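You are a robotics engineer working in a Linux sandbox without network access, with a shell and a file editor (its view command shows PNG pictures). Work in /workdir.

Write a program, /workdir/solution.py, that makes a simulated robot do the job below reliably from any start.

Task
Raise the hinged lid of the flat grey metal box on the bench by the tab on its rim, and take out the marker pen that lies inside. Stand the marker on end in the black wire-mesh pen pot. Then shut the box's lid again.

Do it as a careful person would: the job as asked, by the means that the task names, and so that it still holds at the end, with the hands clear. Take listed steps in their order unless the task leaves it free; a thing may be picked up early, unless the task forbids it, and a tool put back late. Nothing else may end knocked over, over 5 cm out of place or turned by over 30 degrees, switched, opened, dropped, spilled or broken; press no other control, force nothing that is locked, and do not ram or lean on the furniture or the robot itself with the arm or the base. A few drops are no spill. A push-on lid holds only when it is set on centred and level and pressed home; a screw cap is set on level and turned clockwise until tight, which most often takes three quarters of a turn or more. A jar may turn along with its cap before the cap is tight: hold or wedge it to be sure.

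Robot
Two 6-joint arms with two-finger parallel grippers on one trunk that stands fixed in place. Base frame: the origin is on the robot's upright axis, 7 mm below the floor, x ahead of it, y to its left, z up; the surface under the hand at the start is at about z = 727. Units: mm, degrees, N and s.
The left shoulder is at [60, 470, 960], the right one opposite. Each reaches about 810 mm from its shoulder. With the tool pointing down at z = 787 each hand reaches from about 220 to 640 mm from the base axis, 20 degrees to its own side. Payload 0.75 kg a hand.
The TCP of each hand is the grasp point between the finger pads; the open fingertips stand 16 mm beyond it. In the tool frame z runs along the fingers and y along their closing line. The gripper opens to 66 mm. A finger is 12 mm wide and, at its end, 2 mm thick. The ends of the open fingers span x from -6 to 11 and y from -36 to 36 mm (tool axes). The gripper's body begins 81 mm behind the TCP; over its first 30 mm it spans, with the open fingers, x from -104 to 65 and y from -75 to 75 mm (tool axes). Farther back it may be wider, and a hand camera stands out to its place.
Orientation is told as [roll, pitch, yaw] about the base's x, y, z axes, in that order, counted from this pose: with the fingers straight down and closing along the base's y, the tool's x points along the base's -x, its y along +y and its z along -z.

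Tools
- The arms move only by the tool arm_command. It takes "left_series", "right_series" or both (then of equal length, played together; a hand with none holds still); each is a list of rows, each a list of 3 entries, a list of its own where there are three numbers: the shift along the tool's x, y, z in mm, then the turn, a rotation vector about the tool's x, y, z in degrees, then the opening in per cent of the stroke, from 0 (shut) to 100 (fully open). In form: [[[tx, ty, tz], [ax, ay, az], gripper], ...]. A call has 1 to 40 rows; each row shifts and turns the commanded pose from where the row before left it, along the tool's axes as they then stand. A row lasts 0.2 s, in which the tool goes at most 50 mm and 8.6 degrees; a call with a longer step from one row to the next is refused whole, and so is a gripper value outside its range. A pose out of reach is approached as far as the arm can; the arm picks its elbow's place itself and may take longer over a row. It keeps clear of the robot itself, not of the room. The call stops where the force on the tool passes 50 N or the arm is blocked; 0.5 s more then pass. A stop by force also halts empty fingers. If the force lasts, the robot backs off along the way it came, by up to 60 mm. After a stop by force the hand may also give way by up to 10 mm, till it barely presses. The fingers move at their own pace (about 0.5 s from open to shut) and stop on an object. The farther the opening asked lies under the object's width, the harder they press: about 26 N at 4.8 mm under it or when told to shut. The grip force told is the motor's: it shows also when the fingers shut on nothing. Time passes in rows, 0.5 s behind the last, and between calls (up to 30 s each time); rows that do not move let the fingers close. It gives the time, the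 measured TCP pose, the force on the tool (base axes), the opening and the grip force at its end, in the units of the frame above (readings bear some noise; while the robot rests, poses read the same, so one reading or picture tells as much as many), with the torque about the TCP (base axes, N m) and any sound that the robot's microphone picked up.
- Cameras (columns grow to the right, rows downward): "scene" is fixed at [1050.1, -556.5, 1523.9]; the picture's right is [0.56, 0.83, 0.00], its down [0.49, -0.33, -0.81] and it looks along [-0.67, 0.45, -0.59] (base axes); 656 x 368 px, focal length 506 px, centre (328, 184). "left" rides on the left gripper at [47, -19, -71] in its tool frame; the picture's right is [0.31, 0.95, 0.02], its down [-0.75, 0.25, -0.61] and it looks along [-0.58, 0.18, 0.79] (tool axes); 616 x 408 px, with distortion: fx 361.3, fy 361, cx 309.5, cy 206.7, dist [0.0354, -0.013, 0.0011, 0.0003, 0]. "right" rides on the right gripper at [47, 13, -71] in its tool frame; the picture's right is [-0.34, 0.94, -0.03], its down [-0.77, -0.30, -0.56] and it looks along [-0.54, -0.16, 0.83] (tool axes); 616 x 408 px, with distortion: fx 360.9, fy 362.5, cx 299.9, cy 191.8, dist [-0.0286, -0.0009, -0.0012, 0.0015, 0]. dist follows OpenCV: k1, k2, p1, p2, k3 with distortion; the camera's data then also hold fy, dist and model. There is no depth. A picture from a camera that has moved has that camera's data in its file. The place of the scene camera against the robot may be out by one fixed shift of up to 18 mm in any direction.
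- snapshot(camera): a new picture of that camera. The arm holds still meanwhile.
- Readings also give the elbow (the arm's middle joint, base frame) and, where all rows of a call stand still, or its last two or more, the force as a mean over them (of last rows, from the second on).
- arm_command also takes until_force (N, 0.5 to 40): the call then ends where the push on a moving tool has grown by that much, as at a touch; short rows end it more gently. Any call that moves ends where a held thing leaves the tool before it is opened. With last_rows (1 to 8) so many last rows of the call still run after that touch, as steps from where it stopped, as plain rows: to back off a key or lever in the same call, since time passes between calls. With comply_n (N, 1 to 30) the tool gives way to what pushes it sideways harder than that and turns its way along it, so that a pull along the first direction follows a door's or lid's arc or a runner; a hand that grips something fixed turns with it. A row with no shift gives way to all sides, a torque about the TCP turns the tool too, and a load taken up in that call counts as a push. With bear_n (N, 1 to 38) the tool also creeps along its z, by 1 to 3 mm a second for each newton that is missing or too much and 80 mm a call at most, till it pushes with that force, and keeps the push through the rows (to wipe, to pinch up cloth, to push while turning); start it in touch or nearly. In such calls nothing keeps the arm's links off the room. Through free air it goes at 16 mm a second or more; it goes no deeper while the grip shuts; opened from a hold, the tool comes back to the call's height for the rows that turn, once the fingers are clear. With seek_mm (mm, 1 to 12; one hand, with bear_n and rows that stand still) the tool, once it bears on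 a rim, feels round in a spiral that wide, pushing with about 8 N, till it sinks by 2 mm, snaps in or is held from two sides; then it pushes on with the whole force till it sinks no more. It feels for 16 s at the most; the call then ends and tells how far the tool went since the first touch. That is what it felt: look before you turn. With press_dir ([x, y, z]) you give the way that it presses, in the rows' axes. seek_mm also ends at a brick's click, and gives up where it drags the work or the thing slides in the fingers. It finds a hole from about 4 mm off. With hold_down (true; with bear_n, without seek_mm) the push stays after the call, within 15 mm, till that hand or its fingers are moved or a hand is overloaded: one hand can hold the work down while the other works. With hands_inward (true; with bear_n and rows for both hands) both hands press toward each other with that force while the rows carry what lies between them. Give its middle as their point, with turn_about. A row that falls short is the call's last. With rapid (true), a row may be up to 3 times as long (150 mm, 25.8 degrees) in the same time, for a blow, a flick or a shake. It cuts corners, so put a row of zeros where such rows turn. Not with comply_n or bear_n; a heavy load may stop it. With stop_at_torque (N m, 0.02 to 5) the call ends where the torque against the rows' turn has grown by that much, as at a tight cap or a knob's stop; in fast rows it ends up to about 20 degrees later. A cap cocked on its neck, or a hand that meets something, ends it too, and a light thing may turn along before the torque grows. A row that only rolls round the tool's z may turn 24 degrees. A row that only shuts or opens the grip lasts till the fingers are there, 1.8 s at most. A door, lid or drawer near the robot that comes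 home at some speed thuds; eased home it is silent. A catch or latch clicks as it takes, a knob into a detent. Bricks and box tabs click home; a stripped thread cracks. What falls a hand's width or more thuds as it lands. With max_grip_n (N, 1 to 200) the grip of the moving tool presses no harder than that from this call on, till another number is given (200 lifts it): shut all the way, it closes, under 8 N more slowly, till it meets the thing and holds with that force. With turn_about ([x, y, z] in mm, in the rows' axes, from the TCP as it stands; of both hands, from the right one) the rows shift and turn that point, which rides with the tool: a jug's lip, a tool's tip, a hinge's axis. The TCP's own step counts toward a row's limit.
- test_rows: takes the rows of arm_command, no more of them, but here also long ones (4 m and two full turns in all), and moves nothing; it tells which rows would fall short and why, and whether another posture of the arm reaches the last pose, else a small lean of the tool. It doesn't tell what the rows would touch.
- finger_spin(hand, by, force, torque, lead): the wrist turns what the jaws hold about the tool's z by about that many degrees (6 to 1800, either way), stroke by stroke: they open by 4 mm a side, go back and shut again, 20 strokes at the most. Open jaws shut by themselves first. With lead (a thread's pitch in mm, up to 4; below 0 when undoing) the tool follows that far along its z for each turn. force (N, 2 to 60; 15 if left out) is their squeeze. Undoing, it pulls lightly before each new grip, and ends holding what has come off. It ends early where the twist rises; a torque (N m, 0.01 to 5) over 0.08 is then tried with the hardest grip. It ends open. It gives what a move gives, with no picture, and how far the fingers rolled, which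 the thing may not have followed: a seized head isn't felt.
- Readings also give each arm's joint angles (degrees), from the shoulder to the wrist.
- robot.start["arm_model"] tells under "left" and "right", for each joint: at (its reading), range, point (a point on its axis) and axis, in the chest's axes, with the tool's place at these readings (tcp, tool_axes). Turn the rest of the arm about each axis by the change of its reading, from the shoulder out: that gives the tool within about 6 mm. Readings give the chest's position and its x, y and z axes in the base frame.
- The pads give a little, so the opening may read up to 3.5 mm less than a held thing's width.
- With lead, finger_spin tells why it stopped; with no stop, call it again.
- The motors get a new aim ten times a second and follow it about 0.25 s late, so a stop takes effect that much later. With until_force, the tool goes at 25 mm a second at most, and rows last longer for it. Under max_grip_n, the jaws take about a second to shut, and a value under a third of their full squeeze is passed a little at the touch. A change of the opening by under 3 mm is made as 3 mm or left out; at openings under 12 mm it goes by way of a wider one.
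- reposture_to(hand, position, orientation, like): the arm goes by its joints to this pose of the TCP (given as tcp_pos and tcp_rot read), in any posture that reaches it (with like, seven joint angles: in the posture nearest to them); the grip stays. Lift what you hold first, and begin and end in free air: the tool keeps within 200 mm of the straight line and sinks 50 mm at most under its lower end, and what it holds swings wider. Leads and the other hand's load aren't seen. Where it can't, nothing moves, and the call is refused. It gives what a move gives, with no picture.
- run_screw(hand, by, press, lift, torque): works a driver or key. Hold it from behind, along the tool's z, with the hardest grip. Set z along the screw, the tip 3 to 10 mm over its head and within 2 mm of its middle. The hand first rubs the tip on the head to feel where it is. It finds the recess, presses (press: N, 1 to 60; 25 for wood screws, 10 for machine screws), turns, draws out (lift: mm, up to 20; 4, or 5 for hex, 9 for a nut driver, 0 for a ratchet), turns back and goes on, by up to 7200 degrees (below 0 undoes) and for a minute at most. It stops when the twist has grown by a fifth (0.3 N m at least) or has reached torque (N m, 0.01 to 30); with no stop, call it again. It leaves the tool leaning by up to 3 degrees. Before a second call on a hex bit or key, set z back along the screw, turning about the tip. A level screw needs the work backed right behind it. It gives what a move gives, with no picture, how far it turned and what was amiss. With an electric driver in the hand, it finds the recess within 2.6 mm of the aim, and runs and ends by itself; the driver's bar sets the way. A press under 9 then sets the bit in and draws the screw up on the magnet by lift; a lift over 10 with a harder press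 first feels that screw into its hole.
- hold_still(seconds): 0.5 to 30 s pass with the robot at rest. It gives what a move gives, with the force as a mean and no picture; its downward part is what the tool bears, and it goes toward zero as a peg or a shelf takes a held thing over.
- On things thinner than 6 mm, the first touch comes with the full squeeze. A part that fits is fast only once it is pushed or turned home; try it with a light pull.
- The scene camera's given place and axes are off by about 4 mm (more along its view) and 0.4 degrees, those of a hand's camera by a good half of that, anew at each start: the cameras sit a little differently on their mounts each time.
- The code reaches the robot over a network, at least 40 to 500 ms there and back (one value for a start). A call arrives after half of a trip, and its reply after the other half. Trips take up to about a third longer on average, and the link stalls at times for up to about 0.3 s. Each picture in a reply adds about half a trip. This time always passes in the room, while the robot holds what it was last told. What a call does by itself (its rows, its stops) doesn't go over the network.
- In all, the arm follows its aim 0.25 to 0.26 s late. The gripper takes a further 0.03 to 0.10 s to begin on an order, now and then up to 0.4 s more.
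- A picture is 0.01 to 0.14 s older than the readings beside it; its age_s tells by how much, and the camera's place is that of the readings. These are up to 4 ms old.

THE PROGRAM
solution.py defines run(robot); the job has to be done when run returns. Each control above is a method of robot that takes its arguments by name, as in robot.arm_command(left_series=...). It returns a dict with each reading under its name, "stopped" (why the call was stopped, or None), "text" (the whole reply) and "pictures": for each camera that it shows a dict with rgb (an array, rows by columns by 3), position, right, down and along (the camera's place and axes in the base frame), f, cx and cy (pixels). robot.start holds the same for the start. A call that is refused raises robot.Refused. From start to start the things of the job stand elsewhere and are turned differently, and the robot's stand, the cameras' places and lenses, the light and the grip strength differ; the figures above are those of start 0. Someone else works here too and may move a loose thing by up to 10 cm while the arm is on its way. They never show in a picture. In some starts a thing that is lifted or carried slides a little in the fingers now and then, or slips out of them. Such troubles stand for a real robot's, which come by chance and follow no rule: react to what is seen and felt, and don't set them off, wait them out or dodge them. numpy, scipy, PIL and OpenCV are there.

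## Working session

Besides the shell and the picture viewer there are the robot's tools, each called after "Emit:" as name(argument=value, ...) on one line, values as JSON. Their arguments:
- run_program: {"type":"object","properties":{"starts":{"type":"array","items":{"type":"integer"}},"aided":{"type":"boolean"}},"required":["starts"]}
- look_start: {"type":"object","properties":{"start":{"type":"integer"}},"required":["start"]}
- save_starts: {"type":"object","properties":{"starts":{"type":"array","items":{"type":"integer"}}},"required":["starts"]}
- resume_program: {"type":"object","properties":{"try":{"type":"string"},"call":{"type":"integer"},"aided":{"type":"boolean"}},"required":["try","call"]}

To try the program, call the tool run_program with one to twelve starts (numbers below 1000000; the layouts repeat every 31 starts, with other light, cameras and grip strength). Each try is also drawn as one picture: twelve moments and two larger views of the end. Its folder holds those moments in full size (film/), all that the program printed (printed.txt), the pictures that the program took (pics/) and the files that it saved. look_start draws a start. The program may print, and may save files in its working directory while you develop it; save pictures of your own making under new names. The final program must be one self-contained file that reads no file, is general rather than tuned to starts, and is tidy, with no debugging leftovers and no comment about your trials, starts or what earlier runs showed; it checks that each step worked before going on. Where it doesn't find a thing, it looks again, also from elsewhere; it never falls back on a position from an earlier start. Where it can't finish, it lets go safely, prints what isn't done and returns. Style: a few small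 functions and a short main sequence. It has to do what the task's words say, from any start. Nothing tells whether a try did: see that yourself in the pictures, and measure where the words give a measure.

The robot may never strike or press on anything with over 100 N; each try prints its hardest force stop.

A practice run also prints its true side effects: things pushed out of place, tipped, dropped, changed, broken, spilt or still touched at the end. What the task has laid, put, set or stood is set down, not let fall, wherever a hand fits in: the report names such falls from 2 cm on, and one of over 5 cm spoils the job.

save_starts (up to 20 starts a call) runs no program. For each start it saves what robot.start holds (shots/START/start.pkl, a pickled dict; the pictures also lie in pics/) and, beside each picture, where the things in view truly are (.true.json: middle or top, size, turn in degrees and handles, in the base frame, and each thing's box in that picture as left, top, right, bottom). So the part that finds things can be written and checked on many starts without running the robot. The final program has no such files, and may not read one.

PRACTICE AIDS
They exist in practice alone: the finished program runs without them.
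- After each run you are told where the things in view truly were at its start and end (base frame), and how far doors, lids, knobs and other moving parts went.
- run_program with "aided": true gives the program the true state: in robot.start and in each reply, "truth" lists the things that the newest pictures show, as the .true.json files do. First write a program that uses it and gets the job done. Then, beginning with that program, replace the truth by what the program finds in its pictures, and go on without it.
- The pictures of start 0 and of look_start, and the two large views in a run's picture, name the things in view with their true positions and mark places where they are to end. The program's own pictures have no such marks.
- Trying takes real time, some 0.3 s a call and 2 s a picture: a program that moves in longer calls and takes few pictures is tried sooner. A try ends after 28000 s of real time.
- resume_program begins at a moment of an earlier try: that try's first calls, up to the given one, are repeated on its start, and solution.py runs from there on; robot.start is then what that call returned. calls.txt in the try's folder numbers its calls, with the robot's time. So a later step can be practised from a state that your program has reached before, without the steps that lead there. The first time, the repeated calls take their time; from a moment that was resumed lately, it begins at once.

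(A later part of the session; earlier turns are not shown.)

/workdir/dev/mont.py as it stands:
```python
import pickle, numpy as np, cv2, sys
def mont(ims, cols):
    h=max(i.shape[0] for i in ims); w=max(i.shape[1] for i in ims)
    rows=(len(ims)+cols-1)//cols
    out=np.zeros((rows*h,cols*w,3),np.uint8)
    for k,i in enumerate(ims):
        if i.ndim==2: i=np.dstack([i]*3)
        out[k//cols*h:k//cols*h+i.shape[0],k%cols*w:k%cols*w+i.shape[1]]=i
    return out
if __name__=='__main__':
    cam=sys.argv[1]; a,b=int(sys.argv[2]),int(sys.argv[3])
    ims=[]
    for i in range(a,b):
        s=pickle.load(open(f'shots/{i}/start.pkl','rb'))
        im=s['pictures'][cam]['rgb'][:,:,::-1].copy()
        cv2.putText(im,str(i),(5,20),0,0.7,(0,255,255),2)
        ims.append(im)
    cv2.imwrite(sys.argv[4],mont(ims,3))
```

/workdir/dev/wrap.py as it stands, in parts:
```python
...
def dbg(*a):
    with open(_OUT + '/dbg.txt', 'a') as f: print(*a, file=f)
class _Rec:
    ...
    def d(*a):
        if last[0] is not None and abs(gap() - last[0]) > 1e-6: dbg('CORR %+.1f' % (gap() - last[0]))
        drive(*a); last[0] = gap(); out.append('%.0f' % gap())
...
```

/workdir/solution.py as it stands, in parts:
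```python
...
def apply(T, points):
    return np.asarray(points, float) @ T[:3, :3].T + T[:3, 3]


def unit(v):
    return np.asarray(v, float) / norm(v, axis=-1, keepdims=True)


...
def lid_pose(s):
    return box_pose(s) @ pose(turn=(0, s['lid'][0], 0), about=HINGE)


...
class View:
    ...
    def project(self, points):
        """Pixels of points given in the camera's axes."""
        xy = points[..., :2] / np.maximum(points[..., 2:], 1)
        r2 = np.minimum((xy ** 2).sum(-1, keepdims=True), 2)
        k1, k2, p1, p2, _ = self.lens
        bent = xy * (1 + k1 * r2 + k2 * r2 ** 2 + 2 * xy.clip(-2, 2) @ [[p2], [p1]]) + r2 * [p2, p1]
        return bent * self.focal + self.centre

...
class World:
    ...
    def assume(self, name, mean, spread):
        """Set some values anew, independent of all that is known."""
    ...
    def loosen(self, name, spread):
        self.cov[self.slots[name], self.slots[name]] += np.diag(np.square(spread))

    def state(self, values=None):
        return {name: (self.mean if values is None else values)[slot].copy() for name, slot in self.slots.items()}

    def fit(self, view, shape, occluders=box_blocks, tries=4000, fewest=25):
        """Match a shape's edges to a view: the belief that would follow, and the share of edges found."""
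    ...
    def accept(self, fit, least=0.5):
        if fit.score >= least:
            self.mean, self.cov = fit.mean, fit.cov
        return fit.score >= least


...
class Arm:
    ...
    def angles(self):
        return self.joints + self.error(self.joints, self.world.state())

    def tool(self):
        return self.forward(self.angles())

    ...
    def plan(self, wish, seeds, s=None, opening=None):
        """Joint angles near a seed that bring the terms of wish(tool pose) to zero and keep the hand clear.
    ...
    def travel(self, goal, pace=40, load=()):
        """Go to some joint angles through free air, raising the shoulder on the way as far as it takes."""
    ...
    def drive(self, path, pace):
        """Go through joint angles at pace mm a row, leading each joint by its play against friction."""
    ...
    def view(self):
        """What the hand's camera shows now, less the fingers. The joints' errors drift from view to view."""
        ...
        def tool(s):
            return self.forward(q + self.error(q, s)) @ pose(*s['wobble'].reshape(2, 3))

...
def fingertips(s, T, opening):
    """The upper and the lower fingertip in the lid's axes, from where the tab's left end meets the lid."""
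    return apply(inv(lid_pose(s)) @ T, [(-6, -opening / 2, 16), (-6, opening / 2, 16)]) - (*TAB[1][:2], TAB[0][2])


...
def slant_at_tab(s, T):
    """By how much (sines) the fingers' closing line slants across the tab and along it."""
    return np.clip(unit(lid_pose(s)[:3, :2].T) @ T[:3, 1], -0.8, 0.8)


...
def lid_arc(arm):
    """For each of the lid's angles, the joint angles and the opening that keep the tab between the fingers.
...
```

```bash
cd /workdir && cat src/g_marker.py src/h_main.py; cat dev/build.sh; cat dev/wrap.py; cat dev/swing.py
```

```text
# ---------------------------------------------------------------- the marker

GRASP_OFFSET, CLUTTER_HEIGHT, OVER_POT = 40, 70, POT_HEIGHT + 25
POT_VIEWS = (-50, -160, 230), (150, -60, 230), (-100, 110, 240)
WATCH_FROM = 240, 490
DOWNWARD = np.array([[50., 35, 85, 0, 50, roll] for roll in (-140, 0, 140)])
LEVEL = np.array([[40., 20, 140, 0, -45, 0], [15, 30, 130, -80, -65, 20], [15, 30, 130, -80, -55, -150],
                  [50, 25, 130, 70, -60, -30]])


def in_tool(T, marker):
    return marker._replace(middle=apply(inv(T), marker.middle), axis=marker.axis @ T[:3, :3])


def foot_of(grasp):
    """The held marker's far end, and the direction toward it (tool axes)."""
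    way = grasp.axis * np.sign((grasp.middle - PADS) @ grasp.axis)
    return grasp.middle + way * MARKER_LENGTH / 2, way


def as_load(grasp):
    """Balls (tool axes and radius) that take in the held marker."""
    return [(*(grasp.middle + along * grasp.axis), 15) for along in range(-60, 61, 30)]


def plan_pick(arm, marker, grasp, seeds=DOWNWARD):
    """A plan and an opening that put the fingers round the lying marker, as in grasp, with no wall between them."""
    box = inv(box_pose(arm.world.state()))
    spot = marker.middle + marker.axis * ((PADS - grasp.middle) @ grasp.axis)
    wall = distance(apply(box, spot), WALLS)
    opening = np.interp(abs(wall), (12, 36), (30, 40))
    fingers = np.concatenate([np.linspace(*finger(sign, opening, 80), 9) for sign in (-1, 1)])[:, 1::2].reshape(-1, 3)

    def wish(T):
        miss, points = apply(T, PADS) - spot, apply(box @ T, fingers)
        spare = np.maximum(np.sign(wall) * distance(points, WALLS), points[:, 2] - BODY[1][2])
        return np.r_[3 * (miss[2] - 6 * abs(T[2, 1])), 2 * miss @ marker.axis, 0.4 * miss,
                     max(abs(miss @ T[:3, 1]) + MARKER_RADIUS - opening / 2, 0), np.minimum(spare - 1, 0),
                     60 * (T[:3, :3] @ grasp.axis - marker.axis), 15 * T[2, 1], 30 * max(T[2, 2] + 0.6, 0)]

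    return arm.plan(wish, seeds, opening=opening), opening


def plan_lay(arm, grasp):
    """A plan for the held marker lying lengthwise in the box, a little to the right of its middle."""
    box = box_pose(arm.world.state())
    places = [Marker(1, apply(box, (0, -15, FLOOR + MARKER_RADIUS)), end * unit(box[:3, 1])) for end in (1, -1)]
    return cheapest(plan_pick(arm, place, grasp)[0] for place in places)


def plan_stand(arm, grasp, seeds=LEVEL):
    """A plan for the held marker nearly upright, with its foot on the middle of the pot's floor."""
    s, (foot, way) = arm.world.state(), foot_of(grasp)

    def wish(T):
        lean = T[:3, :3] @ way + UP
        return np.r_[3 * (apply(T, foot) - np.r_[s['pot'], s['bench'] + FLOOR - 4] - 25 * lean), 12 * lean,
                     100 * max(norm(lean) - 0.2, 0), 0.5 * min(arm.lowest(T) - s['bench'][0] - CLUTTER_HEIGHT, 0)]

    return arm.plan(wish, seeds, opening=30)


def choose_grasp(arm, marker, plan_put):
    """The grasp (the marker in tool axes) that suits both picking up and putting down, with the angles for picking."""
    choices = []
    for slant in np.radians([50, 60, 70, 80, 90, -50, -60, -70]):
        way = np.array([np.sin(slant), 0, np.cos(slant)])
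        grasps = [Marker(1, PADS + GRASP_OFFSET * way, end * way) for end in (1, -1)]
        put = plan_put(arm, grasps[0])
        for grasp in grasps:
            pick, _ = plan_pick(arm, marker, grasp)
            choices.append(Choice(pick.cost + put.cost + 6 * (slant < 0) + 2 * arm.world.whim(), grasp, pick.angles))
    return cheapest(choices)


def look_at_pot(arm, offset, height=70):
    """Find the pot with the hand's camera, from elsewhere and with the scene camera's help if need be."""
    for shift in ((0, 0, 0), (0, 0, 50), (0, 120, 50), (0, -120, 50), (100, 0, 50)):
        s = arm.world.state()
        view = arm.look(np.r_[s['pot'], s['bench'] + height] + shift, offset)
        if find_pot(arm.world, view):
            return view
        find_pot(arm.world, scene_view(arm.robot.snapshot(camera='scene')))
    raise Failed('the pen pot was not found')


def seek_marker(arm, in_box):
    """The lying marker, if looks into the box, or else at the bench around the box and the pot, show it."""
    box, pot = arm.world.state()['box'][:2], arm.world.state()['pot']
    around = [*(pot + [(60, 90), (-70, 90), (0, -110)]), *(box + [(-130, 0), (0, -170)])]
    for place in box + [(0, 0), (-20, 60), (20, -50)] if in_box else around:
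        view = arm.look(np.r_[place, arm.world.state()['bench']], (-50, -100, 330), aim=(14, 0, 0))
        find_box(arm.world, view)
        marker = lying_marker(arm.world, view, place, 170)
        if marker.score > 0.5:
            return marker
    return None


def marker_in_pot(arm):
    arm.opening = arm.STROKE
    return any(standing_marker(arm.world, look_at_pot(arm, offset)).score > 0.45 for offset in POT_VIEWS)


def holds_marker(arm):
    return arm.opening == 0 and 12 < arm.width < 25


def check_hold(arm):
    if not holds_marker(arm):
        raise Failed('the marker is not in the fingers')


def over(T, height):
    """A pose raised by about that much in the plane between its fingers, and so away from a wall that it leans from."""
    return pose(height * unit(UP - T[2, 1] * T[:3, 1])) @ T


def lower(arm, T):
    """Come down on a pose from just above it, without sideways corrections once the hand may touch."""
    arm.slide(over(T, 17), 15, within=3.5)
    arm.slide(T, 4, within=8)


def closer_look(arm, marker, q):
    """The marker as seen whole from above its grasp, where the arm's errors are nearly those of the grasp."""
    above = over(arm.forward(q), 110)

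    def wish(T):
        rays = unit(apply(inv(T @ arm.mount), ends_of(marker.middle, marker.axis)))
        shift, turn = change(T, above).reshape(2, 3)
        return np.r_[shift * (0.05, 0.05, 0.3), shift @ T[:3, 1], turn, 200 * np.maximum(np.abs(rays[:, 1]) - 0.37, 0)]

    arm.travel(arm.plan(wish, [q]).angles)
    view = arm.view()
    arm.world.accept(arm.world.fit(view, box_edges))
    closer = lying_marker(arm.world, view, marker.middle, 30)
    if closer.score < 0.4 or closer.axis @ marker.axis < 0.95:
        raise Failed('the marker has moved')
    return closer


def close_on_marker(arm, T):
    """Go down and grip. Wide fingers are narrowed above the box's floor, lest they drag the box along."""
    if arm.opening > 35:
        arm.slide(over(T, 7), 4)
        arm.grip(25)
    arm.slide(T, 4)
    arm.grip(0)
    check_hold(arm)


def pick_marker(arm, marker, choice):
    """Come down on the marker, looking on the way, grip it and lift it; gives the grasp as it turned out."""
    world, (cost, grasp, q) = arm.world, choice
    if cost > 150:
        raise Failed('the marker lies out of reach')
    for _ in range(2):
        marker = closer_look(arm, marker, q)
        pick, arm.opening = plan_pick(arm, marker, grasp, [q])
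        T = arm.forward(pick.angles)
        arm.slide(over(T, 17), 15, within=3.5)
        if still_lies(world, arm.view(), marker):
            break
    world.loosen('box', (4, 4, 1))
    close_on_marker(arm, T)
    grasp = in_tool(arm.tool(), marker)
    arm.slide(over(T, 120), 15)
    check_hold(arm)
    return grasp


def line_up(arm, watcher, grasp):
    """Hold the marker upright over the pot, as the other hand's camera sees both; gives the pose to set it down."""
    seeds, seen = LEVEL, None
    for _ in range(5):
        seeds = [plan_stand(arm, seen or grasp, seeds).angles]
        above = pose(OVER_POT * UP) @ arm.forward(seeds[0])
        if seen and norm(change(arm.tool(), above)) < 25:
            arm.slide(above, 10, within=5)
            return arm.forward(seeds[0])
        arm.travel(arm.reach(above, seeds[0]), 25, as_load(grasp))
        check_hold(arm)
        offsets = [(x - arm.world.state()['pot'][0], 240, 230) for x in WATCH_FROM]
        held = held_marker(arm, [marker_judge(arm.world, look_at_pot(watcher, at, 110)) for at in offsets], grasp)
        seen = in_tool(arm.tool(), held) if held.score > 0.3 else grasp
    raise Failed('the marker could not be lined up with the pot')


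def insert_marker(arm, watcher, grasp):
    """Lower the marker onto the pot's floor, and see that the pot is still round it."""
    for _ in range(3):
        T, pot = line_up(arm, watcher, grasp), arm.world.state()['pot']
        lower(arm, T)
        find_pot(arm.world, watcher.view())
        if norm(arm.world.state()['pot'] - pot) < 20:
            return
        arm.slide(pose(OVER_POT * UP) @ T, 15)
    raise Failed('the pot is not round the marker')


def let_go(arm):
    """Open the fingers and back out of where the hand is."""
    arm.grip(max(arm.opening, 32))
    T, q = arm.tool(), arm.angles()
    back = arm.forward(arm.plan(lambda now: 0.2 * change(now, T @ pose((0, 0, -35))), [q]).angles)
    arm.slide(back, 8)
    arm.slide(pose(90 * UP) @ back, 15)


def lay_marker(arm, grasp):
    """Lay the held marker down in the box, and go home."""
    q = plan_lay(arm, grasp).angles
    arm.travel(arm.reach(over(arm.forward(q), 120), q), 25, as_load(grasp))
    lower(arm, arm.forward(q))
    let_go(arm)
    arm.go_home()


def stand_marker(arm, watcher, grasp):
    """Stand the held marker in the pot; if that fails on the way, lay it back in the box."""
    try:
        insert_marker(arm, watcher, grasp)
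    except Failed:
        if holds_marker(arm):
            watcher.go_home()
            arm.slide(pose(100 * UP) @ arm.tool())
            lay_marker(arm, grasp)
        raise
    let_go(arm)
    watcher.go_home()


def fetch_marker(arm, helper, marker):
    """Pick the marker up and give the grasp. If it lies out of good reach, the other hand first brings it nearer."""
    choice = choose_grasp(arm, marker, plan_stand)
    if choice.cost > 50 and (other := choose_grasp(helper, marker, plan_lay)).cost < choice.cost - 10:
        arm.go_home()
        lay_marker(helper, pick_marker(helper, marker, other))
        marker = seek_marker(arm, in_box=True)
        if not marker:
            raise Failed('the marker is not where it was laid')
        choice = choose_grasp(arm, marker, plan_stand)
    return pick_marker(arm, marker, choice)


def move_marker(arm, helper):
    """Get the marker into the pot, from the box or from where it fell, and see that it stands there."""
    look_at_pot(arm, POT_VIEWS[0])
    for in_box in (True, False):
        marker = seek_marker(arm, in_box)
        if marker:
            stand_marker(arm, helper, fetch_marker(arm, helper, marker))
        if marker_in_pot(arm):
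            return arm.go_home()
    raise Failed('the marker is not in the pot')


# ---------------------------------------------------------------- the job

def survey(robot):
    """The two arms, with a first belief about the box and the pot, sought on the bench by the scene camera."""
    world = World()
    world.assume('wobble', 0, [1] * 6)
    world.assume('scene camera', 0, [10] * 3 + [0.5] * 3)
    world.assume('bench', 722, [12])
    world.assume('box', (410, 0, 0), [60, 120, 10])
    world.assume('box size', 1, [0.06])
    world.assume('lid', 0, [0.2])
    world.assume('bite', 0, [0])
    world.assume('pot', (330, -220), [60, 120])
    arms = Arm(robot, world, 'left'), Arm(robot, world, 'right')
    for arm, partner in zip(arms, arms[::-1]):
        arm.partner = partner
        arm.calibrate_camera()
        with suppress(Failed):
            arm.go_home()
    view = scene_view(robot.snapshot(camera='scene'))
    find_box(world, view)
    find_pot(world, view)
    return arms


def withdraw(arm):
    """Let go, back out of where the hand is, and go home."""
    if arm.tool()[2, 3] < arm.world.state()['bench'] + 270:
        with suppress(Failed):
            let_go(arm)
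    with suppress(Failed):
        arm.go_home()


def attempt(name, step, arms, tries=10):
    """Try a step until it has worked, withdrawing after each trouble; tells whether it did."""
    for troubles in range(tries):
        arms[0].world.troubles = troubles
        try:
            step()
            return True
        except (Failed, arms[0].robot.Refused) as trouble:
            print(f'trying to {name}: {trouble}')
            for arm in arms:
                withdraw(arm)
    return False


def run(robot):
    left, right = survey(robot)
    steps = {'open the box': lambda: set_lid(left, opened=True),
             'stand the marker in the pot': lambda: move_marker(right, helper=left),
             'shut the box': lambda: set_lid(left, opened=False)}
    for done, (name, step) in enumerate(steps.items()):
        if not attempt(name, step, (left, right)):
            print('not done:', ', '.join(list(steps)[done:]))
            return


cd /workdir; cat src/[a-z]_*.py dev/wrap.py > solution.py; python3 -c "import solution"


# ---- development recorder
import pickle as _pickle, time as _time, traceback as _tb, os as _os
np.set_printoptions(suppress=True, linewidth=250, precision=1)
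_OUT = _os.environ.get('DEVOUT', '.')
def dbg(*a):
    with open(_OUT + '/dbg.txt', 'a') as f: print(*a, file=f)
class _Rec:
    def __init__(s, robot): s._r = robot; s.start = robot.start; s.Refused = robot.Refused; s.log = [('start', {}, robot.start)]
    def __getattr__(s, name):
        def call(**kw):
            r = getattr(s._r, name)(**kw); s.log.append((name, kw, r)); n = len(s.log) - 1
            note = [x for x in r['text'].split('\n') if not x.startswith(('left_', 'right_', 'chest', 'time_s', 'taken')) and 'allow a turn' not in x and 'stops so far' not in x]
            if name in ('arm_command', 'reposture_to'):
                side = kw.get('hand', 'left' if 'left_series' in kw else 'right')
                dbg(n, r['time_s'], side, len(kw.get(side + '_series', [])), 'p', r[side + '_tcp_pos'], 'q', np.delete(r[side + '_joint angles'], 2).round().astype(int).tolist(), 'F', np.round(r[side + '_ft_force']).astype(int).tolist(), 'w', r[side + '_grip_width'], r[side + '_finger_force'], *(['NOTE', note, r['stopped']] if note or r['stopped'] else []))
            elif note: dbg(n, name, note)
            if name == 'snapshot':
                for t in r.get('truth', []):
                    v = {'marker pen': lambda: (t['centre'], t.get('yaw'), t.get('tilt'), t.get('size')), 'cash box lid': lambda: (t['now'], t['pivot']), 'pen pot': lambda: t.get('centre')}.get(t['name'], lambda: None)()
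                    if v and _SEEN.get(t['name']) != v: dbg('   T', t['name'], v); _SEEN[t['name']] = v
            return r
        return call
_run, _fit = run, World.fit
_SEEN = {}; _REC = [None]; _N = [0]
def _draw(view, pts, label):
    _N[0] += 1; im = np.ascontiguousarray((255 * (view.rgb[:, :, ::-1] / 255.) ** .75).astype(np.uint8))
    for p, q in pts:
        if np.isfinite(q) and np.abs(p).max() < 5000: cv2.circle(im, tuple(int(v) for v in p.round()), 1, (0, int(255 * q), int(255 * (1 - q))), -1)
    cv2.putText(im, label, (5, im.shape[0] - 8), 0, .7, (0, 255, 255), 2); cv2.imwrite(_OUT + '/fit%03d.jpg' % _N[0], im)
_FITS = []
def _fit2(self, view, shape, occluders=box_blocks, *a, **k):
    fit = _fit(self, view, shape, occluders, *a, **k); _FITS.append((fit, view, shape, occluders)); return fit
_accept = World.accept
def _accept2(self, fit, least=0.5):
    _, view, shape, occluders = [f for f in _FITS if f[0] is fit][0]; s = self.state(fit.mean); n = len(_REC[0].log) - 1; name = shape.__name__.split('_')[0].replace('tab', 'box')
    E = shape(s); eye = view.camera(s)[:3, 3]; shown = np.ones(len(E), bool)
    for T, block in occluders(s): shown &= ~hidden(apply(inv(T), E[:, 0]), apply(inv(T), eye), block)
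    E = apply(inv(view.camera(s)), E[shown]); _draw(view, zip(view.project(E[:, 0]), view.support(E, 1, np.nan)), '%d %s %.2f' % (n, name, fit.score))
    dbg(n, 'FIT', _N[0], name, '%.2f' % fit.score, 'ok' if fit.score >= least else 'REJ', *(['(' + ' '.join('%.2f/%.0f' % f[0][:2] for f in _FITS) + ')'] if len(_FITS) > 1 else []), *[f'{s[k].round(3 if "size" in k else 1).tolist()}' for k in s if k.split()[0] in name.replace('box', 'box lid bench')])
    _FITS.clear(); return _accept(self, fit, least)
World.fit, World.accept = _fit2, _accept2
_find_marker, _judge = find_marker, marker_judge
def marker_judge(world, view):
    j = _judge(world, view); j.view, j.C = view, inv(view.camera(world.state())); _LAST[0] = j; return j
_LAST = [None]
def find_marker(world, judges, place, *a_, **k_):
    m = _find_marker(world, judges, place, *a_, **k_); n = len(_REC[0].log) - 1; kind = place.__qualname__.split('_')[0]
    for j in judges:
        if not hasattr(j, 'view'): j = _LAST[0]
        view, C = j.view, j.C; c, a = apply(C, m.middle), C[:3, :3] @ m.axis; t = unit(np.cross(c, a)); sc = j(m.middle[None], m.axis[None], MARKER_SPOTS)[0]
        _draw(view, [(view.project(c + p[0] * a + k * p[1] * t), 1 - i) for pair in MARKER_SPOTS for i, pp in enumerate(pair) for p in pp[::2] for k in (1, -1)], '%d %s %.2f' % (n, kind, sc))
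        dbg(n, 'MARK', _N[0], kind, '%.2f' % sc, m.middle.round(1).tolist(), m.axis.round(2).tolist())
    return m
_swing = swing_lid
def swing_lid(arm, angles):
    out = []; drive = arm.drive; last = [None]
    def gap():
        s = arm.world.state(); p = (apply(inv(box_pose(s)) @ arm.tool(), (-6, -arm.width / 2, 16)) - HINGE) * s['box size']
        return np.hypot(p[0], p[2]) - 170.8 * s['box size'][0] + s['bite'][0]
    def d(*a):
        if last[0] is not None and abs(gap() - last[0]) > 1e-6: dbg('CORR %+.1f' % (gap() - last[0]))
        drive(*a); last[0] = gap(); out.append('%.0f' % gap())
    arm.drive = d
    try: _swing(arm, angles)
    finally: del arm.drive; dbg('SWING', *out)
_feel = feel_lid
def feel_lid(arm):
    _feel(arm); dbg('CORR bite%+.1f' % arm.world.state()['bite'][0])
_still = still_lies
def still_lies(world, view, m):
    P = view.project(apply(inv(view.camera(world.state())), m.middle + np.outer(np.linspace(-0.54, 0.54, 70) * MARKER_LENGTH, m.axis))); y, x = view.index(P); t = cv2.erode(view.tone, np.ones((21, 21)))[y, x].mean(1)[view.free[y, x] > 0]; st = np.abs(t[3:] - t[:-3]).max()
    _draw(view, zip(P, view.free[y, x]), 'still %.2f' % st); ok = _still(world, view, m); dbg('CORR #%d:%.1f%s' % (_N[0], st, '' if ok else 'MOVED')); return ok
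_slide = Arm.slide
def _slide2(arm, T, pace=20, *a, **k):
    try: _slide(arm, T, pace, *a, **k)
    finally:
        if pace == 4: d = change(T, arm.tool())[:3]; dbg('CORR y%+.0fz%+.0f' % (d @ T[:3, 1], d[2]))
Arm.slide = _slide2
_choose = choose_grasp
def choose_grasp(*a):
    r = _choose(*a); dbg('GRASP', r[1].middle, r[1].axis.round(2).tolist(), r[2]); dbg('CORR _%s%.0f$%.0f' % (a[0].side[0], np.degrees(np.arcsin(foot_of(r[1])[1][0].clip(-1, 1))), r[0])); return r
_print = print
def print(*a, **k):
    if 'file' not in k: dbg('PRINT', *a)
    _print(*a, **k)
def run(robot):
    rec = _REC[0] = _Rec(robot)
    try: _run(rec)
    except Exception: dbg(_tb.format_exc()); print(_tb.format_exc()[-400:])
    finally:
        if _OUT == '.': _pickle.dump(rec.log, open('log.pkl', 'wb'))
# true lid angle and box drift for each left-arm call in which the lid or box moved
import pickle,sys,glob,os,numpy as np
for d in sorted(glob.glob('/workdir/runs/'+sys.argv[1])):
    log=pickle.load(open(d+'/log.pkl','rb')); out=[]; last=None
    for n,(name,kw,x) in enumerate(log):
        for t in x.get('truth',[]):
            if t['name']=='cash box lid':
                a,p=t['now'],np.array(t['pivot'])
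                if last and (abs(a-last[0])>.5 or np.linalg.norm(p-last[1])>1.5):
                    m=np.linalg.norm(p-last[1]); out.append('%.0f'%a+('(+%.0f)'%m if m>1.5 else '')+('P' if x['left_finger_force']>6 else ''))
                last=a,p
    print(os.path.basename(d)[9:]+':',*out)
```

```bash
cd /workdir && python3 dev/swing.py '034*' && echo && python3 dev/swing.py '038*' && cat dev/mid.py && cat dev/brief.sh && sh dev/brief.sh '038*'
```

```text
142: 5 12 19 25 33 40 46 53 59 68 75 83 90 98 105 105(+2) 102 104 99 91 83 76 69 61 54 46 37 30 24 17 10 3 -0
144: 6 12 20 26 34 41 47 54 61 69 76 85 92 100 105 103 105 98 91 83 76 68 59 53 45 37 29 23 16 9 3 -0
145: 5 12(+3) 18(+2) 24(+3) 31 38 44(+3) 50 56 64 71 78 86 93 101 102 105 102 105 99(+3) 91 84 77 70 62 56 48 41 31 24 18 11 4 -0
146: 5 12 19 26 33 40 48 53 61 68 75 84 91 98 105 103 105 98 91 83 76 68 61 54 46 39 32 24 17 10 4 -0
147: 6 13 20 27 34 41 47 53 62 69 77 85 93 100 105 104 105 100 91 84 77 68 61 54 46 38 33 25 17 10(+2) 3 -0
148: 6 12 19(+2) 25 30(+2) 37 42(+6) 48(+2) 55 62 64(+13) 72 79 86 93 91 105 104 105 101 92 85 78 70 63 54 42(+14) 36 26 19 12 6 -0
149: 6 12 19 26 32 40 47 53 61 68 75 83 90 98 105 104 105 99 91 84 77 68 61 54 46 39 31 24 17 11 4 -0
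150: 6 12 19(+2) 25 32 38 44(+5) 49(+3) 56 64 70 78 85 92 103 105 104 105 100 93 86 79 70 62 56 49 42 30 25 18 12 5 -0
151: 5 12 19 25 33 40 47 53 61 68 75 83 90 97 104 105 104 104 97 91 83 76 69 61 54 47 39 31 25 18 12 6 -0
152: 5 12 19 26 33 41 48 54 62 70 78 86 92 100 105 104(+2) 105 99 91 84 76 68 61 54 46 38 30 24 18 11 4 -0
153: 6 14 21 27 34 42 47 54 62 69 77 86 94 103 105(+2) 100 92 84 77 69 60 53 44 37 28 21 15 7 0
154: 6 12 18 25 33 40 48 52(+5) 60 68 75 83 91 100 105 105(+5) 105(+3) 105(+2) 104 105 100(+3) 93 85 78 70 63 56 49 37(+12) 28 22 15 8 2 -0

140: 5 11(+3) 17(+2) 24(+2) 29 37 43 50 57 64 73 80 87 94 104 105 104 105 99 92 84 77 69 62 54 47 40 28(+2) 23 16 10 2 -0
145: 5 11(+4) 18(+3) 23(+3) 29 38 43(+3) 50 56 65 68(+10) 75 83 91 103(+13) 105(+6) 103 105(+4) 100 92 85 79 71 64 56 48 41 32 25 18 11 4 -0
148: 6 12(+4) 17 23(+3) 29 36 41(+3) 47(+2) 55(+2) 60(+5) 67 75 82 89 96 99 105 104(+2) 105 101 92 85 78 70 63 55 43(+10) 37 29 18 12 4 -0
150: 6 11(+3) 17(+5) 23(+2) 29 37 44 48(+5) 56 63 70 78 85 92 103 104 104 105 101 93 85 78 70 62 55 48 39 30 24 16 9 2 -0(+2)
28: 4 11 18(+2) 26 32 40 47(+2) 53 61 69 78 85 92 100 105 105(+6) 100 92 85 78 70 61 54 46 38 31(+6) 24(+3) 17 9 3 -0
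import pickle,cv2,sys,numpy as np
from mont import mont
ims=[]
for r in sys.argv[1:]:
    log=pickle.load(open('/workdir/runs/%s_start%s/log.pkl'%tuple(r.split(':')),'rb'))
    n=[n for n,(k,_,x) in enumerate(log) for t in x.get('truth',[]) if t['name']=='cash box lid' and 20<t['now']<60 and k=='snapshot'][0]
    im=np.ascontiguousarray((255*(log[n][2]['pictures']['left']['rgb'][90:330,215:395,::-1]/255)**.6).astype(np.uint8)); im=cv2.resize(im,None,fx=1.7,fy=1.7,interpolation=cv2.INTER_CUBIC); cv2.putText(im,r,(5,395),0,1,(0,255,255),2); ims.append(im)
cv2.imwrite('/workdir/view/a.png',mont(ims,6))
# one compact paragraph per run
for d in /workdir/runs/$1; do echo "== $(basename $d)"; python3 - $d <<'PY'
import sys,re
out=[]
for l in open(sys.argv[1]+'/dbg.txt'):
    l=l.strip().replace(', ',',').replace('.0,',',').replace('.0]',']'); w=l.split()
    if 'lambda' in l and 'REJ' not in l or not w: continue
    if len(w)>1 and w[1]=='FIT': out.append(w[3][0]+w[4][2:]+('!' if w[5]=='REJ' else ''))
    elif len(w)>1 and w[1]=='MARK': out.append('#'+w[2]+w[3][0].upper()+w[4][2:])
    elif w[0]=='SWING': r=list(map(int,w[1:])); out.append(f'r{min(r)}-{max(r)}'+'*'*(len(r)-15))
    elif w[0]=='CORR': out.append('c'+w[1])
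    elif 'NOTE' in l: out.append(f'<{w[0]} {w[2]} '+l.split('NOTE')[1][3:].replace('stopped in row','row').replace('heard: ','').replace(' hand out of reach,approached as far as the arm can','').replace("'] None",'')[:70]+'>')
    elif w[0]=='PRINT': out.append('\n  '+l.split(':')[-1]+'\n ')
    elif l.startswith('T marker'): out.append('M'+','.join(l[14:].split(',')[:5]))
    elif l.startswith('T pen'): out.append('P'+w[-1])
    elif l.startswith('T cash'): out.append('B'+w[-1][:-6].replace('[','')+')')
    elif w[0]=='Traceback': out.append('CRASH')
print(*out)
PY
done
== 038_start140
B(-0,509,-25) P[275,-313,763] b83 p77 b78 b91 b84 b78 B(36.6,516,-29) M[433,-10,727],-103,0 b77 c+3.2 r4-15 B(105,516,-29) b73 b71 b63 b73 cbite+4.2 B(40,516,-30) b66 c-2.4 r1-6 B(-0,518,-32) b78
== 038_start145
B(-0,525,64) P[269,-237,769] b95 p73 b79 b79 b73 b82 B(37.8,535,61) M[445,52,733],-84,0 b70 c+4.4 r2-12 B(105,532,61) M[442,49,733],-83,0 b70 b72 b74 b79 cbite+4.0 B(41.2,527,61) M[437,49,733],-82,0 b62 c-3.5 r1-10 B(-0,528,61) b70
== 038_start148
B(-0,519,112) P[363,-229,776] b70 p68 b77 b85 b75 b77 B(36,528,108) M[443,128,740],-103,0 b68 c+5.0 r2-20 <29 left left: row 1 (row 1: the arm can't take that pose from this posture; sh> B(105,540,103) M[456,125,740],-105,0 b65 b72 b62 b73 cbite+3.5 B(37.3,547,98) M[464,121,740],-105,0 b68 c+1.4 <59 left thud> r-2-4 B(-0,548,98) b79
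== 038_start150
B(-0,495,-47) P[303,-194,765] b67 p80 b72 b89 b81 b82 B(37.1,504,-53) M[423,-36,729],-101,0 b66 c+4.9 r1-16 B(105,510,-55) M[429,-38,729],-102,0 b68 b68 b60 b74 cbite+4.0 B(39.4,510,-55) b56 c-2.2 r1-6 B(-0,512,-56) b76
== 038_start28
B(-0,507,21) P[333,-282,777] b91 p76 b82 b69 b71 b74 B(39.7,512,21) M[434,-3,741],-73,0 b66 c+1.8 r0-8 B(105,514,21) M[436,-3,741],-73,0 b68 b63 b63 b71 cbite+1.2 B(37.9,510,19) M[433,-5,741],-73,0 b57 c+3.4 r2-6 B(-0,519,18) b65
```

```bash
cd /workdir && for d in runs/034* runs/038*; do echo "$(basename $d) $(grep -E 'SWING|CORR [+-]|bite' $d/dbg.txt | sed 's/CORR //; s/SWING/|/' | tr '\n' ' ')"; done; sed -n 1,60p runs/034_start148/dbg.txt | grep -E ' left ' | sed -n 8,26p
```

```text
034_start142 -1.0 | 2 3 2 2 4 6 6 2 4 3 2 0 1 0 -0 bite+1.2 +0.2 | 1 1 1 3 3 5 3 2 1 1 -1 0 0 2 2 
034_start144 +2.3 | 3 3 3 3 3 5 6 4 4 4 2 2 2 1 -0 bite-0.1 +1.0 | 2 2 2 2 2 3 5 3 2 2 3 3 3 2 2 
034_start145 +2.0 | 4 4 4 2 1 4 6 6 6 7 9 10 11 13 8 bite+2.2 +0.9 | -0 0 2 2 7 4 6 4 4 2 1 2 2 2 4 
034_start146 +0.0 | 1 1 2 1 3 5 5 3 4 5 1 3 2 1 2 bite+2.0 -1.0 | 2 2 3 3 4 4 3 3 2 2 3 0 1 1 2 
034_start147 +1.4 | 2 3 2 2 3 6 3 5 7 6 1 3 3 2 1 bite+1.4 +2.0 | 5 4 3 4 5 5 4 4 4 6 6 5 4 3 2 
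034_start148 +5.1 | 3 3 2 2 2 2 5 4 7 7 3 7 10 14 17 bite+2.8 +2.5 | 3 4 4 4 5 5 6 -4 -0 -2 -2 1 2 1 -1 
034_start149 -0.7 | 1 2 1 2 2 4 4 3 6 5 3 3 1 1 5 bite+2.7 -1.7 | 6 4 5 5 5 3 4 3 2 1 1 -0 3 2 4 
034_start150 +4.0 | 3 3 2 3 4 4 8 5 7 8 10 11 13 16 10 bite+4.4 -3.8 | 2 4 6 8 6 5 6 6 4 0 1 1 1 2 2 
034_start151 -0.2 | 2 2 2 2 2 5 5 3 4 5 2 3 2 3 3 bite+0.9 -1.5 | 2 1 2 3 4 5 5 3 2 2 0 -0 0 0 0 
034_start152 -0.3 | 3 3 3 3 4 6 7 4 5 4 7 5 2 1 1 bite+0.6 -1.1 | 2 2 4 2 2 5 3 4 3 2 1 1 0 3 3 
034_start153 +1.2 | 4 3 3 2 4 6 3 5 5 4 2 2 1 3 3 bite+0.8 +2.1 | 2 2 5 6 9 7 4 2 3 2 2 2 4 4 2 
034_start154 +6.1 | 1 3 1 0 2 3 5 2 2 2 1 1 1 3 2 bite+2.5 -1.6 | 6 6 6 8 7 7 7 8 1 1 3 3 3 3 4 
038_start140 +3.2 | 5 4 4 5 6 5 8 9 9 11 11 12 13 15 9 bite+4.2 -2.4 | 3 3 3 3 3 5 6 5 5 1 1 3 2 4 2 
038_start145 +4.4 | 4 4 4 2 4 6 6 6 7 7 5 9 12 9 9 bite+4.0 -3.5 | 1 1 2 2 4 10 6 3 4 2 2 2 2 5 3 
038_start148 +5.0 | 4 3 3 2 3 4 5 5 6 6 8 11 14 18 20 bite+3.5 +1.4 | 3 4 4 4 4 4 4 -2 1 2 -2 0 3 3 -1 
038_start150 +4.9 | 4 4 1 2 5 6 8 5 6 9 10 12 14 16 12 bite+4.0 -2.2 | 5 5 5 5 5 4 6 4 4 1 1 1 4 3 2 
038_start28 +1.8 | 4 3 1 1 4 5 6 4 6 5 8 3 2 2 0 bite+1.2 +3.4 | 2 3 5 4 5 6 6 6 5 4 2 2 2 4 3 
14 44.8 left 4 p [352.6, 178.4, 838.3] q [36, 26, 145, -21, -60, 89] F [5, -4, -17] w 23.0 0.6
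15 46.1 left 3 p [359.9, 176.9, 858.4] q [37, 20, 144, -21, -52, 92] F [-5, 4, -14] w 23.0 0.9
16 47.4 left 3 p [368.9, 174.8, 877.0] q [38, 15, 143, -19, -45, 94] F [-3, 4, -14] w 23.0 0.3
17 48.9 left 4 p [379.7, 171.3, 892.6] q [38, 12, 141, -18, -38, 96] F [-4, 4, -13] w 26.3 0.5
18 50.5 left 4 p [393.4, 167.0, 909.4] q [38, 9, 137, -17, -32, 97] F [-2, 3, -12] w 26.3 0.6
20 53.6 left 4 p [410.0, 171.0, 919.1] q [37, 9, 135, -15, -29, 101] F [-6, 2, -11] w 26.3 0.3
21 55.1 left 4 p [424.4, 167.5, 931.3] q [38, 7, 130, -11, -17, 106] F [-2, 2, -11] w 23.4 0.1
22 56.6 left 4 p [442.7, 161.9, 946.0] q [38, 7, 122, -11, -4, 112] F [-4, 5, -9] w 23.4 0.4
23 58.1 left 4 p [462.2, 156.6, 955.1] q [38, 9, 113, -2, 9, 107] F [-14, 8, 0] w 20.2 0.0
24 59.7 left 4 p [482.3, 152.6, 957.2] q [37, 13, 103, -1, 22, 110] F [-15, 8, 0] w 20.2 0.1
25 61.1 left 4 p [504.8, 144.3, 965.7] q [36, 18, 91, 2, 35, 109] F [-15, 9, 2] w 20.2 0.0
26 62.6 left 4 p [526.4, 137.3, 970.1] q [34, 25, 78, 8, 48, 106] F [-17, 6, 7] w 16.6 0.0
27 65.1 left 9 p [548.8, 132.1, 973.0] q [30, 32, 65, 17, 58, 101] F [-17, 5, 7] w 16.6 0.1
28 70.6 left 24 p [572.0, 130.3, 973.1] q [24, 40, 54, 34, 67, 94] F [-20, 5, 9] w 16.6 0.0
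29 72.3 left 3 p [572.7, 130.3, 975.0] q [24, 40, 54, 34, 67, 94] F [-3, 2, 0] w 27.7 0.0 NOTE ["left hand out of reach, approached as far as the arm can: row 1 (row 1: the arm can't take that pose from this posture; short by 0.0 mm and 4.0 degrees)"] None
30 74.0 left 5 p [577.7, 136.3, 1003.6] q [23, 34, 61, 39, 60, 89] F [15, -8, -1] w 28.1 0.0
31 75.4 left 3 p [575.6, 133.7, 1008.5] q [23, 34, 60, 38, 60, 91] F [-15, 6, -7] w 28.1 0.0
32 81.1 left 25 p [340.7, 234.1, 1026.6] q [30, -3, 103, 19, 74, 2] F [14, -8, 3] w 65.9 0.0
34 87.6 left 13 p [343.0, 402.2, 1150.8] q [12, -21, 95, 2, 90, 15] F [1, -1, -10] w 65.9 0.0
```

```bash
cd /workdir && cat dev/x_side.py dev/side.py; grep -E 'SWING|CORR|GAP' runs/039_start150/dbg.txt; cat runs/039_start150/printed.txt | tail -20; ls runs/039_start150 | tr '\n' ' '
```

```text
def move_marker(arm, helper): raise SystemError
ARM_BERTH = 50
def swing_lid(arm, angles):
    world, arc, R = arm.world, lid_arc(arm), arm.partner
    for before, angle in zip(angles, angles[1:]):
        arm.opening = max(arc[before].opening, arc[angle].opening)
        arm.drive([arc[angle].angles], 10)
        if angle in (21, 28, 42, 56, 77, 91):
            s = world.state(); s['lid'][0] = angle - 3; L = lid_pose(s); target = apply(L, (-88, 17, 55)); eye = apply(L, (-97, -160, 53))
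            def wish(T):
                C = T @ R.mount
                return np.r_[60 * (unit(target - C[:3, 3]) - unit(apply(T, (30, 0, 20)) - C[:3, 3])), (C[:3, 3] - eye) * (1, .1, 1)]
            R.travel(R.plan(wish, [R.HOME, [30, 30, 110, -40, -40, 0], [30, 30, 110, 60, -40, -60]]).angles)
            v = R.view(); w = arm.view(); c = v.project(apply(inv(v.camera(world.state())), target))
            cv2.imwrite('side%03d_%d_%d.png' % (angle, *c), v.rgb[:, :, ::-1]); cv2.imwrite('own%03d.png' % angle, w.rgb[:, :, ::-1])
    raise SystemExit
import cv2,glob,sys,numpy as np
from mont import mont
ims=[]
for f in sorted(glob.glob(f'/workdir/runs/{sys.argv[1]}/side*.png')):
    a,x,y=map(int,f.split('side')[-1][:-4].split('_')); im=cv2.getRectSubPix(cv2.imread(f),(130,130),(x,y))
    im=cv2.resize((255*(im/255)**.6).astype(np.uint8),None,fx=4,fy=4,interpolation=cv2.INTER_CUBIC); cv2.putText(im,str(a),(5,30),0,1,(0,255,255),2); ims.append(im)
cv2.imwrite('/workdir/view/a.png',mont(ims,3))
calls.txt dbg.txt film film.png fit001.jpg fit002.jpg fit003.jpg fit004.jpg fit005.jpg fit006.jpg fit007.jpg fit008.jpg log.pkl own021.png own028.png own042.png own056.png own077.png own091.png pics printed.txt side021_288_1.png side028_305_-7.png side042_301_-3.png side056_303_3.png side077_304_-4.png side091_302_0.png solution.py 
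```

```bash
cd /workdir && cat > dev/x_side.py <<'E'
def move_marker(arm, helper): raise SystemError
ARM_BERTH = 50
def swing_lid(arm, angles):
    world, arc, R = arm.world, lid_arc(arm), arm.partner
    for before, angle in zip(angles, angles[1:]):
        arm.opening = max(arc[before].opening, arc[angle].opening)
        arm.drive([arc[angle].angles], 10)
        if angle == 42:
            world.assume('lid', angle - 2, [2]); world.loosen('box', (3, 2, 0.5)); world.accept(world.fit(arm.view(), tab_edges), 0.45); arc = lid_arc(arm)
        s = world.state(); s['lid'][0] = angle - 3
        dbg('TIPS', angle, fingertips(s, arm.tool(), arm.width).ravel(), slant_at_tab(s, arm.tool()).round(2).tolist(), arm.width)
        if angle in (14, 28, 49, 70, 84, 98):
            L = lid_pose(s); target = apply(L, (-88, 17, 58)); eye = apply(L, (-97, -150, 53))
            def wish(T):
                C = T @ R.mount
                return np.r_[60 * (unit(target - C[:3, 3]) - unit(apply(T, (8, 0, 0)) - C[:3, 3])), (C[:3, 3] - eye) * (1, .1, 1)]
            R.travel(R.plan(wish, [R.HOME, [30, 30, 110, -40, -40, 0], [30, 30, 110, 60, -40, -60]], s).angles)
            v = R.view(); w = arm.view(); c = v.project(apply(inv(v.camera(world.state())), target))
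            cv2.imwrite('side%03d_%d_%d.png' % (angle, *c), v.rgb[:, :, ::-1]); cv2.imwrite('own%03d.png' % angle, w.rgb[:, :, ::-1])
    raise SystemError
E
cat src/[a-z]_*.py dev/wrap.py dev/x_side.py > solution.py; python3 -c "import solution"
```

```text
(no output)
```

Emit:
run_program(starts=[150], aided=true)

```text
start 150: the program ran to its end; ended at 111 s after 46 calls; force stops 0; side effects: none; picture: runs/040_start150/film.png
truly, at the start (base frame, mm): cash box lid middle [411.0, -30.0, 788.0], turned to -0.0 degrees (shut 0.0, open 105.0); pen pot top [303.0, -194.0, 720.0], turned 100.0 degrees; pen pot middle [303.0, -194.0, 765.0], turned 100.0 degrees; cash box middle [414.0, -31.0, 742.0], turned -101.0 degrees; orange clasp middle [360.0, -466.0, 759.0], turned to -0.0 degrees (shut 0.0, open 80.0)
truly, at the end (base frame, mm): cash box lid middle [404.0, -45.0, 788.0], turned to -0.0 degrees (shut 0.0, open 105.0); pen pot top [303.0, -194.0, 720.0], turned 100.0 degrees; coral blossom sprig middle [692.0, -112.0, 755.0], turned -22.0 degrees; cash box middle [408.0, -47.0, 742.0], turned -115.0 degrees; white blossom sprig middle [727.0, -43.0, 754.0], turned 46.0 degrees; cream flower tub middle [730.0, -75.0, 761.0], turned -77.0 degrees; lobed leaf sprig middle [738.0, -131.0, 791.0], turned -24.0 degrees; pen pot middle [303.0, -194.0, 765.0], turned 100.0 degrees; long foliage bunch middle [735.0, -103.0, 736.0], turned -77.0 degrees; lilac blossom sprig middle [770.0, -59.0, 767.0], turned -67.0 degrees; short foliage bunch middle [757.0, -37.0, 732.0], turned -77.0 degrees; jasmine sprig middle [770.0, -107.0, 782.0], turned 14.0 degrees; piece of cardboard middle [754.0, 113.0, 717.0], turned -96.0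 degrees; pink play banknote middle [698.0, -299.0, 717.0], its own corners [[616.0, -297.0, 716.0], [640.0, -357.0, 716.0], [780.0, -301.0, 716.0], [756.0, -241.0, 716.0]], 100% lying open; short skewer middle [786.0, -196.0, 718.0], turned -169.0 degrees; short skewer middle [791.0, -213.0, 718.0], turned -164.0 degrees
truly, parts that move: cash box lid turns from 0 (shut) to 105 (open) degrees: -0 at the start, -0 to 11 on the way, -0 at the end; orange clasp turns from 0 (shut) to 80 (open) degrees: -0 at the start, -0 to -0 on the way, -0 at the end; orange carrying handle turns from 0 (shut) to 95 (open) degrees: -0 at the start, -0 to -0 on the way, -0 at the end; craft case lid turns from 0 (shut) to 112 (open) degrees: -0 at the start, -0 to -0 on the way, -0 at the end
py", line 1170, in attempt
    step()
    ~~~~^^
  File "solution.py", line 1181, in <lambda>
    steps = {'open the box': lambda: set_lid(left, opened=True),
                                     ~~~~~~~^^^^^^^^^^^^^^^^^^^
  File "solution.py", line 864, in set_lid
    swing_lid(arm, angles)
    ~~~~~~~~~^^^^^^^^^^^^^
  File "solution.py", line 1302, in swing_lid
    raise SystemError
SystemError
```

```bash
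cd /workdir && sed -i 's/angle in (14, 28, 49, 70, 84, 98)/angle in (35, 49, 63, 77, 91, 98)/; s/(-97, -150, 53)/(-97, -170, 53)/' dev/x_side.py && cat src/[a-z]_*.py dev/wrap.py dev/x_side.py > solution.py; python3 -c "import solution"
```

```text
(no output)
```

Emit:
run_program(starts=[150], aided=true)

```text
start 150: the program ran to its end; ended at 110 s after 47 calls; force stops 0; side effects: cash box was pushed out of place; picture: runs/041_start150/film.png
truly, at the start (base frame, mm): cash box lid middle [411.0, -30.0, 788.0], turned to -0.0 degrees (shut 0.0, open 105.0); pen pot top [303.0, -194.0, 720.0], turned 100.0 degrees; pen pot middle [303.0, -194.0, 765.0], turned 100.0 degrees; cash box middle [414.0, -31.0, 742.0], turned -101.0 degrees; orange clasp middle [360.0, -466.0, 759.0], turned to -0.0 degrees (shut 0.0, open 80.0)
truly, at the end (base frame, mm): cash box lid middle [425.0, -63.0, 788.0], turned to -0.0 degrees (shut 0.0, open 105.0); pen pot top [287.0, -200.0, 720.0], turned 104.0 degrees; cash box middle [426.0, -67.0, 742.0], turned -170.0 degrees; coral blossom sprig middle [692.0, -112.0, 755.0], turned -22.0 degrees; white blossom sprig middle [727.0, -43.0, 754.0], turned 46.0 degrees; cream flower tub middle [730.0, -75.0, 761.0], turned -77.0 degrees; lobed leaf sprig middle [738.0, -131.0, 791.0], turned -24.0 degrees; pen pot middle [287.0, -200.0, 765.0], turned 104.0 degrees; long foliage bunch middle [735.0, -103.0, 736.0], turned -77.0 degrees; lilac blossom sprig middle [770.0, -59.0, 767.0], turned -67.0 degrees; short foliage bunch middle [757.0, -37.0, 732.0], turned -77.0 degrees; jasmine sprig middle [770.0, -107.0, 782.0], turned 14.0 degrees; piece of cardboard middle [754.0, 113.0, 717.0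], turned -96.0 degrees; pink play banknote middle [698.0, -299.0, 717.0], its own corners [[616.0, -297.0, 716.0], [640.0, -357.0, 716.0], [780.0, -301.0, 716.0], [756.0, -241.0, 716.0]], 100% lying open; short skewer middle [786.0, -196.0, 718.0], turned -169.0 degrees; short skewer middle [791.0, -213.0, 718.0], turned -164.0 degrees
truly, parts that move: cash box lid turns from 0 (shut) to 105 (open) degrees: -0 at the start, -0 to 49.8 on the way, -0 at the end; orange clasp turns from 0 (shut) to 80 (open) degrees: -0 at the start, -0 to -0 on the way, -0 at the end; orange carrying handle turns from 0 (shut) to 95 (open) degrees: -0 at the start, -0 to -0 on the way, -0 at the end; craft case lid turns from 0 (shut) to 112 (open) degrees: -0 at the start, -0 to -0 on the way, -0 at the end
py", line 1170, in attempt
    step()
    ~~~~^^
  File "solution.py", line 1181, in <lambda>
    steps = {'open the box': lambda: set_lid(left, opened=True),
                                     ~~~~~~~^^^^^^^^^^^^^^^^^^^
  File "solution.py", line 864, in set_lid
    swing_lid(arm, angles)
    ~~~~~~~~~^^^^^^^^^^^^^
  File "solution.py", line 1302, in swing_lid
    raise SystemError
SystemError
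```

```bash
cd /workdir && grep -E 'TIPS' runs/041_start150/dbg.txt; python3 dev/swing.py '041*'; cd dev && python3 side.py 041_start150
```

```text
TIPS 7 [ -1.5 -22.6  27.4  -4.  -14.4   3.2] [-0.1, 0.32] 24.1
TIPS 14 [ -3.2 -35.7  24.3  -3.5 -17.4  -5. ] [-0.01, 0.53] 32.5
TIPS 21 [ -0.8 -37.9  25.2   2.1 -17.2  -6.4] [0.08, 0.54] 35.7
TIPS 28 [ -1.4 -39.3  24.6   4.4 -18.4  -6.5] [0.15, 0.55] 35.7
TIPS 35 [ -3.5 -33.6  29.9   5.4 -18.2  -3.2] [0.24, 0.41] 35.3
TIPS 42 [  5.5 -19.3  19.   15.1  -8.6  -9.6] [0.3, 0.33] 30.1
TIPS 49 [  5.5 -19.9   8.9  17.9 -10.3 -19. ] [0.39, 0.3] 30.1
TIPS 56 [  7.1 -15.    9.3  16.3  -9.7 -14. ] [0.36, 0.21] 24.1
TIPS 63 [  8.6 -13.5  11.1  17.3  -9.7 -11.2] [0.36, 0.16] 22.8
TIPS 70 [ 26.7 -13.2   8.   34.5 -10.7 -13.1] [0.35, 0.11] 21.3
TIPS 77 [ 31.3 -10.7  13.1  38.3  -9.   -5.2] [0.36, 0.09] 18.5
TIPS 84 [ 34.  -12.4  15.8  41.  -11.4  -2.6] [0.35, 0.05] 18.5
TIPS 91 [ 37.4 -10.4  18.8  44.4  -9.6   0.5] [0.36, 0.04] 18.5
TIPS 98 [ 38.6  -9.8  27.7  45.7 -11.1   9.4] [0.36, -0.07] 18.5
TIPS 105 [  2.5 -12.8  33.2  13.2 -20.1  10.6] [0.41, -0.28] 24.5
150: 6 11(+2) 17(+5) 23(+2) 30 19(+58) 19(+19) 20(+8)P 44(+59) 43 42(+2) 47(+4) 50(+2) 46(+7) 47(+5) -0(+8)
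```

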